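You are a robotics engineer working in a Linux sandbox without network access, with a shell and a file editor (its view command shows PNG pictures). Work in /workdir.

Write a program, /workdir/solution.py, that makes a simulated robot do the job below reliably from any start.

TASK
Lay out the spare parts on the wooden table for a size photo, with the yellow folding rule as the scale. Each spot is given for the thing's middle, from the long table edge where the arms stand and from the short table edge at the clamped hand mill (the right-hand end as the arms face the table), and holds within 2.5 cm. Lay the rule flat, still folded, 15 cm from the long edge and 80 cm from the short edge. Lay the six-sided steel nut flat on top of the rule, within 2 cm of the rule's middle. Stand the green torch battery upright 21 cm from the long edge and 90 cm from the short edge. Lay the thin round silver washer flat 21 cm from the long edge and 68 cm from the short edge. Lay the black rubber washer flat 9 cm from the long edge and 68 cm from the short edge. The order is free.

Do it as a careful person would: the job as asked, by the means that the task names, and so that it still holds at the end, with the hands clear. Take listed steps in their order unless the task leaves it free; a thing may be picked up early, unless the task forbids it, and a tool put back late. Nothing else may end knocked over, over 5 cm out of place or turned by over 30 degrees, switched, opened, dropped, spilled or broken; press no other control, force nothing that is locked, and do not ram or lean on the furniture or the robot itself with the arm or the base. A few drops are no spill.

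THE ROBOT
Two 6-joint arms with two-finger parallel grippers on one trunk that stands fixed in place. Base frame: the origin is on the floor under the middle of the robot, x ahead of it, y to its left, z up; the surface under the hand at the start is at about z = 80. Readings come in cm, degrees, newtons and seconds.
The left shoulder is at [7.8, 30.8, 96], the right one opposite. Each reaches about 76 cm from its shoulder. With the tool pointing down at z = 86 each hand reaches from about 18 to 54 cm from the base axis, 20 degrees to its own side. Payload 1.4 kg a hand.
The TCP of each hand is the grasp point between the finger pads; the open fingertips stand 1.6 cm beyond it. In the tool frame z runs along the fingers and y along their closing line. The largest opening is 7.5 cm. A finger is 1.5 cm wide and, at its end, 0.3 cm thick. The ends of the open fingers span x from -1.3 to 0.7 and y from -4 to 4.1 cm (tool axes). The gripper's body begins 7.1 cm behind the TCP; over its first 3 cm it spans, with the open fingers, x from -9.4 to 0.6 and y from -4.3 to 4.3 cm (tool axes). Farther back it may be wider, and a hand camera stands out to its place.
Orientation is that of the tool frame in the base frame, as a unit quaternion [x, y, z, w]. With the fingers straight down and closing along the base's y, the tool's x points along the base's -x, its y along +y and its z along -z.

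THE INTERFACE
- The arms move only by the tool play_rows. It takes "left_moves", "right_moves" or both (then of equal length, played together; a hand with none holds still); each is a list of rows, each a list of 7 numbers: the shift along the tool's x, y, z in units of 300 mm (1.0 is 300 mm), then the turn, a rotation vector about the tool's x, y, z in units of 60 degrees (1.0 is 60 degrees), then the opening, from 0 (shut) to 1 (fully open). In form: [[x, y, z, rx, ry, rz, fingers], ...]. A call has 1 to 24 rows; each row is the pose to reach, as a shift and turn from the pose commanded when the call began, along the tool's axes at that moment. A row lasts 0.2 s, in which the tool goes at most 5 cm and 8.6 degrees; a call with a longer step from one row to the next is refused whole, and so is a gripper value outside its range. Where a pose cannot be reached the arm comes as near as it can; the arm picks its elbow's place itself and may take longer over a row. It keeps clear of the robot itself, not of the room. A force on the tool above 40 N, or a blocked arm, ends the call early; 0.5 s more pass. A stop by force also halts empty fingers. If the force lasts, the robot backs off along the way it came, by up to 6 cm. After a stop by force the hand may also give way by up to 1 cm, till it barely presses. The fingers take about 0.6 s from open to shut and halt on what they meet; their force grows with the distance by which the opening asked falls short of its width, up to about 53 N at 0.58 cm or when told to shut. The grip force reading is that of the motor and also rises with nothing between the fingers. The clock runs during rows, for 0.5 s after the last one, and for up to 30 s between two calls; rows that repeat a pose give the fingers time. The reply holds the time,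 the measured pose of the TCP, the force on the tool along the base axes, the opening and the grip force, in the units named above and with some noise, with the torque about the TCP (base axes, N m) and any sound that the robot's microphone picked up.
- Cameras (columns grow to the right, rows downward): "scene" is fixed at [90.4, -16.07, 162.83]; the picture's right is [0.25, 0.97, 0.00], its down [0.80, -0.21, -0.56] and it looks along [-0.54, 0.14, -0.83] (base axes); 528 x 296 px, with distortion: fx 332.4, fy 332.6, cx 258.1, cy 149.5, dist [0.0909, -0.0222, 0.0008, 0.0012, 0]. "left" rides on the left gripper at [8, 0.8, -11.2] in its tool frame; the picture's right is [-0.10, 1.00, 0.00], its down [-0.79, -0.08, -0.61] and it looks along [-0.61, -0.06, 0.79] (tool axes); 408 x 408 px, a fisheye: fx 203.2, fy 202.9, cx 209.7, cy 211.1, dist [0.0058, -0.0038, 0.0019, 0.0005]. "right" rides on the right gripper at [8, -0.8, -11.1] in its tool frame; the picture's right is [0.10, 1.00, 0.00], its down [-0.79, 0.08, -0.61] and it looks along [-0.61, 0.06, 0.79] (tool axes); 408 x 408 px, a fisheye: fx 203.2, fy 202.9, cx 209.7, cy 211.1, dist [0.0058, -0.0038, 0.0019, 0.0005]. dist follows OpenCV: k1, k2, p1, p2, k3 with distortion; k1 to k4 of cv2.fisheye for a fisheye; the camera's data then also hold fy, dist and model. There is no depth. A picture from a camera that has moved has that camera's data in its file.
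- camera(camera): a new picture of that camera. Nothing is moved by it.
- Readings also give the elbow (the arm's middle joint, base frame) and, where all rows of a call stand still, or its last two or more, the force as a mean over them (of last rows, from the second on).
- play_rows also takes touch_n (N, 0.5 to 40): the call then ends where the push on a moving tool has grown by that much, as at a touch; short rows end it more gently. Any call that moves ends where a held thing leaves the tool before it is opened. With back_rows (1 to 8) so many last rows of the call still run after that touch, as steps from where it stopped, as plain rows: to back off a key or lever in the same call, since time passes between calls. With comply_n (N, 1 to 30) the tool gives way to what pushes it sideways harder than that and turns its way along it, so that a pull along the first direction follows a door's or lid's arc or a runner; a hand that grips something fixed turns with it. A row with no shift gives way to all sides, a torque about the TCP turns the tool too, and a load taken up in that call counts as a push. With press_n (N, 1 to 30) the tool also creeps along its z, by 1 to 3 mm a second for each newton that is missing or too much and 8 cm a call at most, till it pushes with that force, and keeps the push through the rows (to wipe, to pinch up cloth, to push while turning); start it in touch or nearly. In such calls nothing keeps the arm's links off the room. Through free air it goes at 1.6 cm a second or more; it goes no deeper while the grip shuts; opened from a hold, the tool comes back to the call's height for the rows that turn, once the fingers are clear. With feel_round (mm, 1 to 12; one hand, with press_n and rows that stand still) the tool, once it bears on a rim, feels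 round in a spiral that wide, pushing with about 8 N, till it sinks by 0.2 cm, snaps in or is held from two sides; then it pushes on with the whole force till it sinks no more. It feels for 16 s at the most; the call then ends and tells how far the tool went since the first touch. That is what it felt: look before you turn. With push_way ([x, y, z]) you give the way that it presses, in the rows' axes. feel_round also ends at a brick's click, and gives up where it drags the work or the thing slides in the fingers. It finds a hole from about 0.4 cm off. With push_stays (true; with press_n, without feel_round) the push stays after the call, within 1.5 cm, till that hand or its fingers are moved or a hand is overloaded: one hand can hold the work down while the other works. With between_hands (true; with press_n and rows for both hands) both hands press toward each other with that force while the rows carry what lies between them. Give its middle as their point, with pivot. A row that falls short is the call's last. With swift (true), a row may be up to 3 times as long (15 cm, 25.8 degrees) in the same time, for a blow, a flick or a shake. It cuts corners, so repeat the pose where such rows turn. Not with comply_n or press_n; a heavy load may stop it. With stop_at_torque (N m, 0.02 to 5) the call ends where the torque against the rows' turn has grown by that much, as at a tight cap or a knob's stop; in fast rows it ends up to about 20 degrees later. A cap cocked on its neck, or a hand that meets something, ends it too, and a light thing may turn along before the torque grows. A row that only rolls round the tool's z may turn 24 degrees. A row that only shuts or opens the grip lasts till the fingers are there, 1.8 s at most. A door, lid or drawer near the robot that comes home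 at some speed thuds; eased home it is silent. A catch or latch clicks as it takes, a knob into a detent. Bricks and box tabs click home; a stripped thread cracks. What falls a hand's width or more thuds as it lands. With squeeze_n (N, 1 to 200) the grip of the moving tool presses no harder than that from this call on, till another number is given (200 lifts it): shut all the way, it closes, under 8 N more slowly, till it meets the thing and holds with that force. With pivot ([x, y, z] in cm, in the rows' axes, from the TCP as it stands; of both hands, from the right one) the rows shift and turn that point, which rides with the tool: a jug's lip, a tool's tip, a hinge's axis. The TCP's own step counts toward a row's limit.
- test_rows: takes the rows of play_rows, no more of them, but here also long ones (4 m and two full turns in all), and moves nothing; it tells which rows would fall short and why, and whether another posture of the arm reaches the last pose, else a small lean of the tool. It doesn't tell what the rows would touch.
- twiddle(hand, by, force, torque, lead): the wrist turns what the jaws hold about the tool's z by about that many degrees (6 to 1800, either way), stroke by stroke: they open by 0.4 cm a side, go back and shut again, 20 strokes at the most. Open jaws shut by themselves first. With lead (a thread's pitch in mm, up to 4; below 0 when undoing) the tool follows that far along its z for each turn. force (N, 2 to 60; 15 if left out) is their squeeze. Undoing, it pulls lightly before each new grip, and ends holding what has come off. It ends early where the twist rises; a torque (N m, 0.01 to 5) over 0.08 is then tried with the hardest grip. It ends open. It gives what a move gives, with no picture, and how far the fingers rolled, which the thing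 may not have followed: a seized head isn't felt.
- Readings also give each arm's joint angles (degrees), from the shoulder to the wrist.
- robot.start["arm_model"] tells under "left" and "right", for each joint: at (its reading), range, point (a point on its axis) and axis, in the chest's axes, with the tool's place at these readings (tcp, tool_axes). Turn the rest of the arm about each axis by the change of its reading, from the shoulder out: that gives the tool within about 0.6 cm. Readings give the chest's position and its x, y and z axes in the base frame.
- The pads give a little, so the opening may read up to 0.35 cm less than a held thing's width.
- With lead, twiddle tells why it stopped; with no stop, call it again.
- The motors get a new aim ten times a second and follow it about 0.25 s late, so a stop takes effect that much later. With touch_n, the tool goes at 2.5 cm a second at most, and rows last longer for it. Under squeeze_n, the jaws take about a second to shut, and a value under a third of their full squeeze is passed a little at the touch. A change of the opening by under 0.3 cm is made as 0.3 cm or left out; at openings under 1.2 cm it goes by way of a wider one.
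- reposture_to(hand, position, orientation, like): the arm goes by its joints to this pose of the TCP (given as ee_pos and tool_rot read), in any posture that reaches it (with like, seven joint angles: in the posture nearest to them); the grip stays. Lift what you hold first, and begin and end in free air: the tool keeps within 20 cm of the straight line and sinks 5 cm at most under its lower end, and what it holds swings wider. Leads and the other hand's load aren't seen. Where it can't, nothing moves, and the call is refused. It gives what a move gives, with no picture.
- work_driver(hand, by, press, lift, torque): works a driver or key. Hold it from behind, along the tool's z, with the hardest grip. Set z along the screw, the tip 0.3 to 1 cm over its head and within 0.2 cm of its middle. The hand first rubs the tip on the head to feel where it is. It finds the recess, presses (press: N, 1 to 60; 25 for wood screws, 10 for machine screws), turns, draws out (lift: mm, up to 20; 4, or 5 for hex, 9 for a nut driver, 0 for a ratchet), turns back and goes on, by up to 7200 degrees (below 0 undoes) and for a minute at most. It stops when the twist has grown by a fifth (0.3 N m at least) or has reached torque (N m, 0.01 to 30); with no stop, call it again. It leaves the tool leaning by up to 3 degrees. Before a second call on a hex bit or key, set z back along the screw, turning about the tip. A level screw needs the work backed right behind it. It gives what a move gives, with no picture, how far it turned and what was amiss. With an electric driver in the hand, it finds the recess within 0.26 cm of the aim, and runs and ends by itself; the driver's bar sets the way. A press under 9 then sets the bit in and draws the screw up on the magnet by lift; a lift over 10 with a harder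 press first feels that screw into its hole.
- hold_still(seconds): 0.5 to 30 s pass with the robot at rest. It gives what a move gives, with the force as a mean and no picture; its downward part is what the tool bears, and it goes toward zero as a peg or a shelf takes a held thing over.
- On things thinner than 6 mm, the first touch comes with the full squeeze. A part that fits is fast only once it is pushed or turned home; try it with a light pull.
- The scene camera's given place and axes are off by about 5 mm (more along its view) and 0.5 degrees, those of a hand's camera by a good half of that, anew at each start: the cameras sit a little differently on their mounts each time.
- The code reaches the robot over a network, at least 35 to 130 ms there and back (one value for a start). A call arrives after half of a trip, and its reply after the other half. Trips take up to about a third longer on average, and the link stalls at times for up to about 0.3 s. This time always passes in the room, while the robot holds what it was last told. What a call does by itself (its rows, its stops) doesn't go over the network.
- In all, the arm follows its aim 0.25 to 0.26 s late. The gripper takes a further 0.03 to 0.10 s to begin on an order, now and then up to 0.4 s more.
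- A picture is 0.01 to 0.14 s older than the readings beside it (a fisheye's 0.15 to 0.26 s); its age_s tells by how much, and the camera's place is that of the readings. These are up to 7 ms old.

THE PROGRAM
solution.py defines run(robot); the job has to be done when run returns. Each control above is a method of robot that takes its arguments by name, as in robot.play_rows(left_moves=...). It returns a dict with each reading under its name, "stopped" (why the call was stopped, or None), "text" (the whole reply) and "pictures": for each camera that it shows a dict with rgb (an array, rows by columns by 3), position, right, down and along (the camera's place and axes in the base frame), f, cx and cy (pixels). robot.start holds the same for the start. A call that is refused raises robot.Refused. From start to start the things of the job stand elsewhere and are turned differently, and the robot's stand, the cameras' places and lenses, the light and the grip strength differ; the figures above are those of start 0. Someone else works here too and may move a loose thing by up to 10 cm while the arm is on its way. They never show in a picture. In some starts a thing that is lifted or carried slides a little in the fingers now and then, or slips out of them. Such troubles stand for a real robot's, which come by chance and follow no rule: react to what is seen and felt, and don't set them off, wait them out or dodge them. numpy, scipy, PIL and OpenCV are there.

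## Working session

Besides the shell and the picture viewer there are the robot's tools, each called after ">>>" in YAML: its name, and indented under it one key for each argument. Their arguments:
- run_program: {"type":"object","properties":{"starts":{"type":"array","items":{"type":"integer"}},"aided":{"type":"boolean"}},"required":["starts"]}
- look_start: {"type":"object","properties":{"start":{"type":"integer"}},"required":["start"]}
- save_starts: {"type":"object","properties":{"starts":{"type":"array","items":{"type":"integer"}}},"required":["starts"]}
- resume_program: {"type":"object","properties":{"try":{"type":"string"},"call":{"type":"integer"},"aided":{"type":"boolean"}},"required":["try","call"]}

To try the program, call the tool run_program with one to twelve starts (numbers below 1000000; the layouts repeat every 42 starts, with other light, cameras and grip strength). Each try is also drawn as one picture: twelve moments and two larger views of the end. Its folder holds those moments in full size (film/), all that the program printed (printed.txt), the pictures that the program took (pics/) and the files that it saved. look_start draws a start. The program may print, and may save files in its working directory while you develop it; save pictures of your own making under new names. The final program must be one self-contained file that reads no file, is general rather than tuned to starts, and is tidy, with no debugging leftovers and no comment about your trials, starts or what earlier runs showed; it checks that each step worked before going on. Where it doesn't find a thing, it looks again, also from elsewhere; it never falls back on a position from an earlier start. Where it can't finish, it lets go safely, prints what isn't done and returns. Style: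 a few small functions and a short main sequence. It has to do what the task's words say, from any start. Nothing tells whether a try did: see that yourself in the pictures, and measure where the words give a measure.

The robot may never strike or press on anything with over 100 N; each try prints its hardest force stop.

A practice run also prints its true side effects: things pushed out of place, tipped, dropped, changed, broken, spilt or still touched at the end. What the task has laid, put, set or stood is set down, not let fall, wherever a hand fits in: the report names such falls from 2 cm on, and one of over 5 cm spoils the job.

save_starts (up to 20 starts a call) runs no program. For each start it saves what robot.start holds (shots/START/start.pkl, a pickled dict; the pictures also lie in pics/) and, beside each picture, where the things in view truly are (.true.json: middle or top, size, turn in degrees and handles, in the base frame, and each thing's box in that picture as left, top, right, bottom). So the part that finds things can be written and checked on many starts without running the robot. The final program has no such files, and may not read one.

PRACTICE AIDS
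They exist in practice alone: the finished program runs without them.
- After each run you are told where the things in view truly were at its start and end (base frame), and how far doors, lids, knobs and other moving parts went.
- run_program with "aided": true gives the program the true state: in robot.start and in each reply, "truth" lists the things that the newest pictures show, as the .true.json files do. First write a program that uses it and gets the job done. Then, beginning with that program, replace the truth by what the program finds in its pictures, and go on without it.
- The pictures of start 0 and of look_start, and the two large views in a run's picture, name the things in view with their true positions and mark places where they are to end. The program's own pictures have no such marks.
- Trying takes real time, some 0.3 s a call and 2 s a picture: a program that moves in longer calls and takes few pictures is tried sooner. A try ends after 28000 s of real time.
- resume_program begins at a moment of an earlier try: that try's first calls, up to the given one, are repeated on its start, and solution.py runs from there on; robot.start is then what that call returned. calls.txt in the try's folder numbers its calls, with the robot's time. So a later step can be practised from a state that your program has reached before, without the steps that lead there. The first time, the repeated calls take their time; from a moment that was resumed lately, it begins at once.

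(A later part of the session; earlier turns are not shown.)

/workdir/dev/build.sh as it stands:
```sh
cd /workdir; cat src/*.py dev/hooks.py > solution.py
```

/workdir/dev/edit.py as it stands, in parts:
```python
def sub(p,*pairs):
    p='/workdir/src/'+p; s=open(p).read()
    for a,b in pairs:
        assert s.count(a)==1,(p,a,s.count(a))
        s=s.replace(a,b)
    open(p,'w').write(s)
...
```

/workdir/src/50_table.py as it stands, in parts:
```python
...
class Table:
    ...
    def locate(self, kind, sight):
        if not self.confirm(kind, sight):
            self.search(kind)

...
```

```bash
cd /workdir; cat src/50_table.py src/60_plan.py
```

```text
# ---------------------------------------------------------------- the table and what lies on it

# Poses for looking: x past the long edge, y, height over the table, yaw, lean.
CORNER_LOOKS = [(1, -47, 19, -22, 5), (3, -42, 15, -32, 10), (-2, -51, 21, -14, 10)]
LOOKS = {"right": [(10, -36, 13, 0, 10), (22, -29, 12, 5, 25), (3, -24, 11, 20, 0),
                   (17, -12, 14, 30, 20), (5, -6, 17, -10, 5)],
         "left": [(9, 36, 17, 5, 10), (21, 25, 14, -10, 25), (4, 20, 14, 15, 0),
                  (13, 8, 13, -35, 15), (4, 2, 17, -45, 5)]}


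class Table:
    """The two arms at the table, its edges, and where each thing was last seen."""

    def __init__(self, robot):
        self.calibration, self.arms = Calibration(), {}
        for side in ("right", "left"):
            self.arms[side] = Arm(robot, side, self.calibration, self.arms)
        self.first_views = [View(robot.start["pictures"][side], arm) for side, arm in self.arms.items()]
        self.corner, self.places = None, {}

    def use(self, side):
        """That arm, with the other one out of its way."""
        self.arms["left" if side == "right" else "right"].park()
        return self.arms[side]

    def nearest_arm(self, xy):
        return min(self.arms.values(), key=lambda arm: np.linalg.norm(arm.base - xy))

    def look_from(self, side, look, opening=2.5):
        x, y, height, yaw, lean = look
        arm = self.use(side)
        arm.travel([self.calibration.edge_x + x, y, TOP + height], tool_axes(yaw, lean), opening)
        return arm.look()

    def look_at(self, xy, ahead):
        """A picture of a place, with the nearer hand above it and that far beyond it."""
        arm = self.nearest_arm(xy)
        x, y = xy + ahead * heading(arm.bearing(xy))
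        lean = np.clip(2 * (np.linalg.norm([x, y] - arm.base) - 38), 10, 35)
        return Sight(self.look_from(arm.side, (x - self.corner[0], y, 12, arm.bearing(xy), lean), 7.5))

    def find_long_edge(self):
        def measure(view):
            points = straight(edge_points(view, 0, np.arange(18, 55, .05),
                                          view.c[1] + np.arange(-24, 25, 3.0)), 0)
            return [np.median(points[:, 0])] if len(points) >= 9 else []

        found = [x for view in self.first_views for x in measure(view)]
        for arm in self.arms.values():
            if not found:
                arm.travel([*(arm.base + [28, 0]), TOP + 20], tool_axes(0, 0))
                found = measure(arm.look())
        if not found:
            raise Trouble("the table's long edge isn't in sight")
        self.calibration.edge_x = np.mean(found)

    def find_short_edge(self, views):
        """The right-hand edge, as soon as two pictures agree on it."""
        found, spare = [], CORNER_LOOKS[::-1]
        while views or spare:
            view = views.pop() if views else self.look_from("right", spare.pop(0))
            points = straight(edge_points(view, 1, view.c[1] + np.arange(-62, -5, .1),
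                                          self.calibration.edge_x + np.arange(1, 9.5, .7)), 1)
            if len(points) >= 7:
                y = np.median(points[:, 1])
                close = [other for other in found if abs(other - y) < 1.2]
                if close:
                    return (y + close[0]) / 2
                found.append(y)
        raise Trouble("the table's short edge isn't in sight")

    def survey(self):
        """Calibrates the arms, measures the table's corner and looks for all the things."""
        self.find_long_edge()
        self.arms["left"].park()
        corner_views = [self.look_from("right", look) for look in CORNER_LOOKS[:2]]
        views = self.first_views + corner_views
        for side, looks in LOOKS.items():
            views += [self.look_from(side, look, (2, 7.5, 4)[i % 3]) for i, look in enumerate(looks)]
        self.calibration.fit(views)
        self.corner = np.array([self.calibration.edge_x, self.find_short_edge(corner_views)])
        sights = [Sight(view) for view in views]
        for kind in (RULE, BATTERY, STEEL, RUBBER, NUT):
            self.pick_out(kind, sights)
        note("survey", self.corner, *[(k.name, p.xy) for k, p in self.places.items()]); __import__("pickle").dump((self.calibration.error, self.calibration.edge_x), open("cal.pkl", "wb"))

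    def on_top(self, xy):
        """True for the part of the table top where the things can be."""
        x, y = xy - self.corner
        return -1 < x < 42 and 20 < y < 135

    def pick_out(self, kind, sights):
        """Notes the likeliest place of a thing in these pictures; False if there is none."""
        taken = [p.xy for k, p in self.places.items() if k is not kind and k in RINGS and kind in RINGS]
        seen = [(sight.sharpness(place.xy) ** 2, place) for sight in sights
                for place in sight.candidates(kind, self.on_top, self.places.get(RULE))
                if all(np.linalg.norm(place.xy - xy) > 1.2 for xy in taken)]
        groups = [[(w, p) for w, p in seen if p.z == place.z and np.linalg.norm(p.xy - place.xy) < 1.5]
                  for _, place in seen]
        note("  pick", kind.name, sorted({(round(float(sum(w * p.score for w, p in g) * 1e4), 1), len(g), *g[0][1].xy.round().tolist()) for g in groups})[:-4:-1])
        group = max(groups, key=lambda g: sum(w * p.score for w, p in g), default=[])
        if sum(w * p.score for w, p in group) < 2e-4:
            return False
        self.places[kind] = max(group, key=lambda item: item[0] * item[1].score)[1]
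        return True

    def search(self, kind):
        """Looks for a thing from ever farther places, beginning where it last was."""
        last = self.places.pop(kind, None)
        near = last.xy if last else self.corner + kind.spot
        note("SEARCH", kind.name, near)
        sights = [self.look_at(near, ahead) for ahead in (10, 0)]
        grid = sorted((self.corner + xy for xy in product((6, 20), range(44, 125, 11))),
                      key=lambda xy: np.linalg.norm(xy - near))
        while not self.pick_out(kind, sights) and grid:
            sights.append(self.look_at(grid.pop(0), 5))
        note("  found", self.places.get(kind), len(sights))

    def confirm(self, kind, sight, least=0.0):
        """Measures a thing anew where it is thought to be; False if it isn't there."""
        last = self.places[kind]
        if kind in RINGS:
            fits = sight.ring_at(last.xy, last.z, known=True)
            found = [fits[kind]] if fits else []
            if found and last.z > TOP and sight.off_rule(found[0].xy, self.places.get(RULE)) > .85:
                found = []
        else:
            found = sight.candidates(kind, lambda xy: off_axis(kind, last, xy) < 3 + last.spread, last)
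        note("confirm", len(self.arms["left"].robot.log) - 1, kind.name, [(p.xy, round(float(p.yaw)), round(float(p.score), 2), round(float(p.spread), 2)) for p in found], np.array(getattr(sight, "debug", [])) if kind in RINGS else "")
        best = max(found, key=lambda place: place.score, default=None)
        if best is None or best.score < least:
            return False
        self.places[kind] = best
        return True

    def locate(self, kind, sight):
        if not self.confirm(kind, sight):
            self.search(kind)

    def nut_is_up(self):
        return NUT in self.places and self.places[NUT].z > TOP

    def others(self, kind):
        return {other: place for other, place in self.places.items() if other is not kind}

    def goal(self, kind):
        if kind is NUT:
            return Place(self.places[RULE].xy, self.places[RULE].yaw, TOP + RULE.height)
        return Place(self.corner + kind.spot)

    def done(self, kind):
        if kind not in self.places or (kind is NUT and not self.done(RULE)):
            return False
        place, goal = self.places[kind], self.goal(kind)
        return place.z == goal.z and np.linalg.norm(place.xy - goal.xy) < 1.4

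# ---------------------------------------------------------------- planning a move

ROOM = 0.9      # room wanted between the hand or its load and any other thing
CRAMPED = [-2, ROOM - .01, ROOM, 1.8], [90, 13, 3, 0]    # room, and what so little of it costs


@dataclass
class Hold:
    """A pose of the hand round a thing, the room that it leaves, and what is nearest."""
    kind: Kind
    place: Place
    lean: float
    room: float = 0.0
    nearest: Kind = None
    cost: float = 0.0

    def __post_init__(self):
        """The thing is between the fingertips; if they lean, a flat one is at their corners."""
        kind, corner = self.kind, TIP_CORNER * [1, 0, 1]
        self.axes = tool_axes(self.place.yaw, self.lean)
        slope = max(np.sin(np.radians(self.lean)), .01)
        inset = np.clip(.25 * (kind.height - kind.tips) / slope - .2, 0, .55)
        pinch = [-.4, 0, 0] if kind is BATTERY else corner - [inset, 0, 0]
        self.pos = np.r_[self.place.xy - (self.axes @ pinch)[:2],
                         self.place.z + kind.tips - (self.axes @ corner)[2]]

    def to(self, place):
        return replace(self, place=place)

    def at(self, xy, turn=0.0):
        return self.to(Place(xy, self.place.yaw + turn, self.place.z))

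    def under(self, arm):
        """This hold, shifted and turned to where the hand now is."""
        pos, axes = arm.pose()
        hold = self.at(self.place.xy, rot_vector(axes @ self.axes.T)[2])
        return hold.at(hold.place.xy + (pos - hold.pos)[:2])

    def opening(self):
        """Wider than the thing by as much as there is room for."""
        return self.kind.width + self.kind.play + np.clip(2 * (self.room - 1), -.3, 1.2)


def hand_points(opening):
    """Points on the fingers' edges and round the camera, in the tool frame."""
    rails = [np.linspace(FINGER[a], FINGER[b], 9) for a, b in ((0, 5), (1, 4), (2, 6), (2, 7))]
    finger = np.concatenate(rails) + [0, opening / 2, 0]
    camera = [9, 0, -12.3] + 2.8 * np.r_[np.eye(3), -np.eye(3)]
    return np.r_[finger, finger * [1, -1, 1], camera]


def body_points(kind, place):
    """Points round a thing's underside."""
    outline = footprint(kind, kind.width)[0]
    if kind.length:
        outline = np.r_[outline, outline[::-1] * [.55, 1]]
    return np.c_[outline, np.zeros(len(outline))] @ rot([0, 0, place.yaw]).T + np.r_[place.xy, place.z]


def gaps(points, kind, place):
    """How far the points are beside a thing, and how far above it."""
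    return off_axis(kind, place, points) - kind.width * .55, points[:, 2] - place.z - kind.height


def room_round(points, others, waiting=()):
    """The least room between points and other things, and the thing that leaves it.
    Things that are still waiting to be taken need a finger's room more."""
    rooms = [(np.maximum(*gaps(points, kind, place)).min() - 1.2 * (kind in waiting), kind)
             for kind, place in others.items()]
    return min(rooms + [(9.0, None)], key=lambda item: item[0])


def best_hold(table, arm, kind, place, lean, setting):
    """The best reachable pose for taking a thing from a place, or for setting it there."""
    bearing = arm.bearing(place.xy)
    if kind.period and not setting:
        yaws = bearing + wrap(place.yaw + np.arange(0, 180, kind.period) - bearing, 180)
    elif kind is RULE:
        yaws = np.arange(-30, 23, 7.5)
    else:
        yaws = bearing + np.arange(-90, 91, 15)
    holds, hand = [], hand_points(kind.width + kind.play)
    higher = {k: p for k, p in table.others(kind).items() if p.z + k.height > place.z + .01}
    waiting = [other for other in higher if not table.done(other)]
    for yaw in yaws:
        hold = Hold(kind, Place(place.xy, yaw, place.z), lean)
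        rooms = [room_round(hold.pos + hand @ hold.axes.T, higher)]
        if setting:
            rooms.append(room_round(body_points(kind, hold.place), higher, waiting))
        hold.room, hold.nearest = min(rooms, key=lambda item: item[0])
        hold.cost = abs(yaw - bearing) / 60 + np.interp(hold.room, *CRAMPED)
        inner_finger = place.xy[0] - (kind.width + kind.play + 1) / 2 * abs(heading(yaw)[1])
        hold.cost += 2 * max(0, table.corner[0] + .7 - inner_finger)     # it may catch on the edge
        if setting and (kind is RULE or place.z > TOP):
            hold.cost += abs(wrap(yaw - place.yaw, 180)) / 30
        holds.append(hold)
    holds.sort(key=lambda hold: hold.cost)
    return next((hold for hold in holds if arm.reaches(hold.pos + 3 * UP, hold.axes)), None)


def plan_move(table, kind, goal):
    """(arm, hold for taking, hold for setting) with the most room and least lean, or None."""
    start, best, least = table.places[kind], None, np.inf
    for arm in table.arms.values():
        span = max(np.linalg.norm(place.xy - arm.base) for place in (start, goal))
        for lean in range(10 if kind is BATTERY else 0, 44, 4):
            if lean / 6 > least or span > 49 + .45 * lean:
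                continue
            take = best_hold(table, arm, kind, start, lean, False)
            put = take and best_hold(table, arm, kind, goal, lean, True)
            if put and take.cost + put.cost + lean / 6 < least:
                best, least = (arm, take, put), take.cost + put.cost + lean / 6
    return best


def plan_aside(table, kind):
    """A move to a place near by that is clear of the other things and of all their spots."""
    spots = {k: Place(table.corner + k.spot) for k in KINDS if k is not kind and k is not NUT}
    grid = [table.corner + (x, y) for x in range(5, 25, 2) for y in range(50, 118, 2)]
    here, tries = table.places[kind].xy, 0
    for xy in sorted(grid, key=lambda xy: np.linalg.norm(xy - here)):
        points = body_points(kind, Place(xy))
        if (np.linalg.norm(xy - here) > 4 and room_round(points, table.others(kind))[0] > 5.5
                and room_round(points, spots)[0] > 4):
            plan, tries = plan_move(table, kind, Place(xy)), tries + 1
            if (plan and plan[2].room > ROOM) or tries > 12:
                return plan
    return None


def next_move(table):
    """The first open job that has room, or else the clearing away of what is in its way."""
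    def tightest(plan):
        return min(plan[1:], key=lambda hold: hold.room)

    jobs = [kind for kind in KINDS if kind in table.places and not table.done(kind)
            and (kind is not NUT or table.done(RULE))]
    plans = []
    for kind in jobs:
        plan = plan_move(table, kind, table.goal(kind)) or plan_aside(table, kind)
        if plan and tightest(plan).room >= ROOM:
            return plan
        plans += [plan] if plan else []
    plans += [plan_aside(table, kind) for kind in {tightest(plan).nearest for plan in plans}]
    best = max(filter(None, plans), key=lambda plan: tightest(plan).room, default=None)
    if jobs and (best is None or tightest(best).room < -.1):
        raise Trouble(f"no hand can get at the {jobs[0].name}")
    return best


def plan_route(table, arm, take, put):
    """The lowest way for a load: the holds that it passes, each with its height over the table."""
    kind, others = take.kind, table.others(take.kind)
    cloud = np.r_[take.pos + hand_points(kind.width) @ take.axes.T, body_points(kind, take.place)]
    cloud -= np.r_[take.place.xy, take.place.z]

    def points_at(place):
        return cloud @ rot([0, 0, place.yaw - take.place.yaw]).T + np.r_[place.xy, place.z]

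    def between(a, b, count):
        keys = np.linspace([*a.xy, a.yaw], [*b.xy, b.yaw], count)
        return [Place(key[:2], key[2]) for key in keys]

    def height_for(a, b):
        points = np.concatenate([points_at(place) for place in between(a, b, 20)])
        at_ends, height = np.r_[points_at(take.place), points_at(put.place)], 0.0
        for other in others.items():
            beside, above = gaps(at_ends, *other)
            margin = np.clip(beside[above < -.05].min(initial=9) - .1, .1, 1.3)
            beside, above = gaps(points, *other)
            height = max(height, -above[beside < margin].min(initial=0))
        return max(height + 1.5, 2.4 * (kind is RULE))    # a rule that slides mustn't be dragged

    middle = (take.place.xy + put.place.xy) / 2
    route, least = [take.place, put.place], height_for(take.place, put.place)
    for radius, way, end in product((4, 8, 12), range(0, 360, 45), (take, put)):
        if least < 3.4:
            break
        via = Place(middle + radius * heading(way), end.place.yaw)
        height, hold = max(height_for(take.place, via), height_for(via, put.place)), take.to(via)
        if (height < least - .7 and 3 < via.xy[0] - table.corner[0] < 26
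                and arm.reaches(hold.pos + height * UP, hold.axes)):
            route, least = [take.place, via, put.place], height
    stops = [Place(take.place.xy, take.place.yaw)]
    for a, b in zip(route, route[1:]):
        stops += between(a, b, int(np.linalg.norm(b.xy - a.xy) / 8) + 2)[1:]
    needs = [height_for(a, b) for a, b in zip(stops, stops[1:])]
    return [(take.to(stop), max(needs[max(i - 1, 0):i + 1])) for i, stop in enumerate(stops)]
```

```bash
cd /workdir; cat src/70_act.py; cat dev/hooks.py
```

```text
# ---------------------------------------------------------------- moving a thing

def lower(arm, hold, last):
    """Comes down gently till it is so far above a pose, or presses on; True if it got there."""
    clear = max(last, 0)
    for above, speed in ((clear + 1.2, 5), (clear + .45, 1.5), (last, 1.5), (last, 1.5)):
        stopped = arm.move(hold.pos + above * UP, hold.axes, speed=speed)
        short = arm.pose()[0][2] - hold.pos[2]
        note("  lower", above, arm.pose()[0] - hold.pos, stopped or "")
        if stopped or short > max(above, 0) + 1 or short < last + .17:
            break
    return short < clear + .4


def approach(table, arm, take):
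    """Brings the open hand to just above the thing; returns the exact hold, or None if it is gone."""
    kind = take.kind
    over = (kind.height - kind.tips + 1) * UP
    opening = take.opening() + 2 * table.places[kind].spread
    table.use(arm.side).travel(take.pos + over + 3 * UP, take.axes, opening)
    for last in (False, True):
        if last:
            arm.move(take.pos + over, take.axes, speed=4)
        if not table.confirm(kind, Sight(arm.look())):
            table.search(kind)
            return None
        place = table.places[kind]
        turn = wrap(place.yaw - take.place.yaw, kind.period) if kind.period else 0
        if np.linalg.norm(place.xy - take.place.xy) > 1.5 + place.spread or abs(turn) > 20:
            return None
        take = take.at(place.xy, turn)
    return take


def holding(arm, kind):
    return arm.fingers == 0 and kind.width - .55 < arm.opening < kind.width * 1.16 + .1


def pinch(arm, hold):
    """Comes down and grips. Returns how far the hand is off the hold, in its own axes."""
    kind = hold.kind
    if lower(arm, hold, -.8 if not kind.tips else .2 if hold.place.z > TOP else 0):
        if kind.tips:
            arm.ease()
        arm.grip(0, squeeze_n=max(kind.squeeze, 15))    # enough to slide the tips over the wood
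        arm.grip(0, squeeze_n=kind.squeeze)
    offset = np.maximum(arm.pose()[0] - hold.pos, [-np.inf, -np.inf, -kind.tips])
    note("  gripped", arm.opening, arm.pose()[0] - hold.pos)
    return hold.axes.T @ offset * [1, 0, 1]


def let_go(arm, hold, opening):
    arm.ease()
    arm.grip(opening)
    note("  let go", arm.pose()[0] - hold.pos)
    arm.rise(hold.pos[2] + hold.kind.height - hold.kind.tips + 3)


def carry(table, arm, take, put):
    """Lifts the thing and takes it low over the table to above a hold; False if it didn't arrive."""
    (first, height), *route = plan_route(table, arm, take, put)
    stopped = arm.rise(first.pos[2] + height)
    note("  lifted", height, len(route), arm.opening, stopped or "")
    for hold, height in route:
        if stopped or not holding(arm, take.kind):
            return False
        aim = arm.within_reach(hold.pos + height * UP, hold.axes)
        stopped = arm.move(aim, hold.axes, speed=10)
        note("  carried", round(height, 1), arm.opening, arm.pose()[0] - aim, stopped or "")
    return not stopped and holding(arm, take.kind)


def transfer(table, arm, take, put):
    """One attempt to move a thing. Ends with an empty hand and the thing located."""
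    kind = take.kind
    note("TRANSFER", len(table.arms["left"].robot.log), kind.name, arm.side, "take", take.place.xy, round(take.place.yaw), "lean", take.lean, round(take.room, 1), "put", put.place.xy, round(put.place.yaw), round(put.room, 1))
    take = approach(table, arm, take)
    if take is None:
        return
    offset = pinch(arm, take)
    arrived = holding(arm, kind) and carry(table, arm, take, put)
    if arrived and put.place.z > TOP:
        arrived = table.confirm(RULE, Sight(arm.look()), least=.5)
        put = put.at(table.places[RULE].xy)
    if not arrived and holding(arm, kind):
        put = take
        carry(table, arm, take.under(arm), put)
    if holding(arm, kind):
        table.places[kind] = put.place
        put.pos += put.axes @ offset
        lower(arm, put, .2 if put.place.z > TOP else 0)
    else:
        table.places[kind].xy = arm.pose()[0][:2]
    let_go(arm, put, kind.width + kind.play if holding(arm, kind) else take.opening())
    sight = Sight(arm.look())
    for other in (RULE, NUT) if kind is NUT and put.place.z > TOP else (kind,):
        table.locate(other, sight)


def square_up(table):
    """If the rule lies at its spot with its legs fanned out, pinches them together."""
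    for _ in range(3):
        rule = table.places.get(RULE)
        if not (table.done(RULE) and rule.spread):
            return
        note("SQUARE", len(table.arms["left"].robot.log), rule)
        arm = table.use(table.nearest_arm(rule.xy).side)
        yaw = wrap(rule.yaw, 180)
        xy = rule.xy - 4.5 * heading(yaw) * table.nut_is_up()
        holds = (Hold(RULE, Place(xy, yaw), lean) for lean in range(0, 44, 4))
        hold = next((hold for hold in holds if arm.reaches(hold.pos + 3 * UP, hold.axes)), None)
        if hold is None:
            return
        arm.travel(hold.pos + 4 * UP, hold.axes, 7.5)
        pinch(arm, hold)
        let_go(arm, hold, RULE.width + RULE.play)
        table.locate(RULE, Sight(arm.look()))


def inspect(table):
    """Measures all the things once more, with the hand well above them."""
    unseen = [kind for kind in KINDS if kind in table.places]
    while unseen:
        kind = unseen.pop(0)
        sight = table.look_at(table.places[kind].xy, 5)
        table.locate(kind, sight)
        unseen = [other for other in unseen if sight.sharpness(table.places[other].xy) < .03
                  or not table.confirm(other, sight)]


def lay_out(table):
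    """Moves things till an inspection finds them all in place."""
    if table.corner is None:
        table.survey()
    for kind in KINDS:
        if kind not in table.places:
            table.search(kind)
    for _ in range(25):
        square_up(table)
        move = None if table.nut_is_up() else next_move(table)
        if move is None:
            inspect(table)
            square_up(table)
            move = next_move(table)
        if move is None:
            break
        transfer(table, *move)
    if len(table.places) < len(KINDS):
        raise Trouble("a thing is nowhere in sight")


def attempt(robot, step, *arguments):
    """Runs a step up to three times, till it goes through."""
    for _ in range(3):
        try:
            return step(*arguments)
        except (Trouble, robot.Refused) as trouble:
            print("Trouble:", trouble)


def run(robot):
    table = Table(robot)
    attempt(robot, lay_out, table)
    for arm in table.arms.values():
        attempt(robot, arm.park)
    faults = [f"the {kind.name} isn't in place" for kind in KINDS if not table.done(kind)]
    if RULE in table.places and table.places[RULE].spread:
        faults.append("the rule isn't fully folded")
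    print("Not done: " + "; ".join(faults) if faults else "All five things are in place.")

import pickle as _pk, traceback as _tb
class Rec:
    def __init__(s,robot):
        s._r=robot; s.start=robot.start; s.Refused=robot.Refused; s.log=[('start',{},dict(robot.start))]
    def __getattr__(s,n):
        f=getattr(s._r,n)
        def g(**kw):
            r=f(**kw); s.log.append((n,kw,dict(r))); return r
        return g
_NOTES=open('notes.txt','w')
def note(*a,keep=None):
    if keep: keep[0].debug=keep[1]; return
    print(*a,file=_NOTES,flush=True)
np.set_printoptions(suppress=True,precision=2,linewidth=200)
_run=run
def run(robot):
    rec=Rec(robot)
    try: _run(rec)
    finally: _pk.dump(rec.log,open('log.pkl','wb'))
```

```bash
cd /workdir/dev; cat edit.py; cat events.py; ls ../runs | tail -15
```

```text
def sub(p,*pairs):
    p='/workdir/src/'+p; s=open(p).read()
    for a,b in pairs:
        assert s.count(a)==1,(p,a,s.count(a))
        s=s.replace(a,b)
    open(p,'w').write(s)
def between(p,a,b,new):
    p='/workdir/src/'+p; s=open(p).read()
    i=s.index(a); j=s.index(b,i) if b else len(s)
    open(p,'w').write(s[:i]+new+s[j:])
"""per run: true final errors, slides / losses in the hand, things that moved by themselves"""
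import sys,glob,pickle,numpy as np
from scipy.spatial.transform import Rotation as R
np.set_printoptions(suppress=True,precision=1,linewidth=200)
N={'folding rule':(15,80),'torch battery':(21,90),'steel washer':(21,68),'tap washer':(9,68),'large nut':None}
for d in sorted(sum([glob.glob(f'/workdir/runs/{a}*') for a in sys.argv[1:]],[]),key=lambda d:(d.split('_')[0],int(d.split('start')[-1]))):
    log=pickle.load(open(d+'/log.pkl','rb')); ev=[]; last={}; held=None; allt={}
    for i,(n,kw,r) in enumerate(log):
        T={t['name']:t for t in r.get('truth',[])}; allt.update(T)
        if n=='play_rows':
            s='left' if 'left_moves' in kw else 'right'; f=kw[s+'_moves'][-1][6]
            p=np.array(r[s+'_ee_pos']); Q=R.from_quat(r[s+'_tool_rot']).as_matrix()
            if r.get('stopped'): ev.append(f"{i}:STOP {r['stopped'].split(':')[1][:28]}")
            if f==0:
                near=min((k for k in N if k in T),key=lambda k:np.linalg.norm(np.array(T[k]['centre'])[:2]-p[:2]),default=None)
                if held is None and 'squeeze_n' in kw and near:
                    held=(near,Q.T@(np.array(T[near]['centre'])-p))
                    if r[s+'_opening']<1: ev.append(f'{i}:MISS {near}')
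                elif held and held[0] in T:
                    now=Q.T@(np.array(T[held[0]]['centre'])-p); dd=now-held[1]
                    if np.linalg.norm(dd)>.75: ev.append(f"{i}:slide {held[0]} {dd} tilt {T[held[0]]['tilt']} open {r[s+'_opening']}"); held=(held[0],now)
            elif held: last.pop(held[0],None); held=None; T={}
        for k in N:
            if k in T:
                c=np.array(T[k]['centre'])
                if k in last and not(held and held[0]==k) and np.linalg.norm(c-last[k])>.9: ev.append(f"{i}:moved {k} {c-last[k]} tilt {T[k]['tilt']}")
                last[k]=c
    tb=allt['work table']['centre']; corner=np.array([tb[0]-42.5,tb[1]-80])
    err={k:np.linalg.norm(np.array(allt[k]['centre'][:2])-(corner+g if g else np.array(allt['folding rule']['centre'][:2]))) for k,g in N.items()}
    fan=max(abs(t['now']) for k,t in allt.items() if 'rule leg' in k)
    ok=max(err.values())<2 and fan<3 and allt['large nut']['centre'][2]>81.9 and all(allt[k]['tilt']<4 for k in N)
    print(d.split('/')[-1],len(log),'OK ' if ok else 'BAD',np.array(list(err.values())),'fan',fan,'|',' | '.join(ev))
021_start62
026_start62
027_start62
028_start62
029_start62
030_start60
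030_start62
030_start63
030_start65
030_start66
030_start67
030_start69
030_start71
030_start72
030_start73
```

```bash
cd /workdir/dev; python3 - <<'E'
from edit import *
sub('50_table.py',('''"""Looks for a thing from ever farther places, beginning where it last was."""''','''"""Looks for a thing from ever farther places; if none shows it, it has no place."""'''),
 ('''    def locate(self, kind, sight):
''','''    def locate(self, kind, sight):
        """Measures a thing in this picture, or else goes to look for it."""
'''))
E
sh build.sh; python3 -m py_compile ../solution.py && echo ok
```

```text
ok
```

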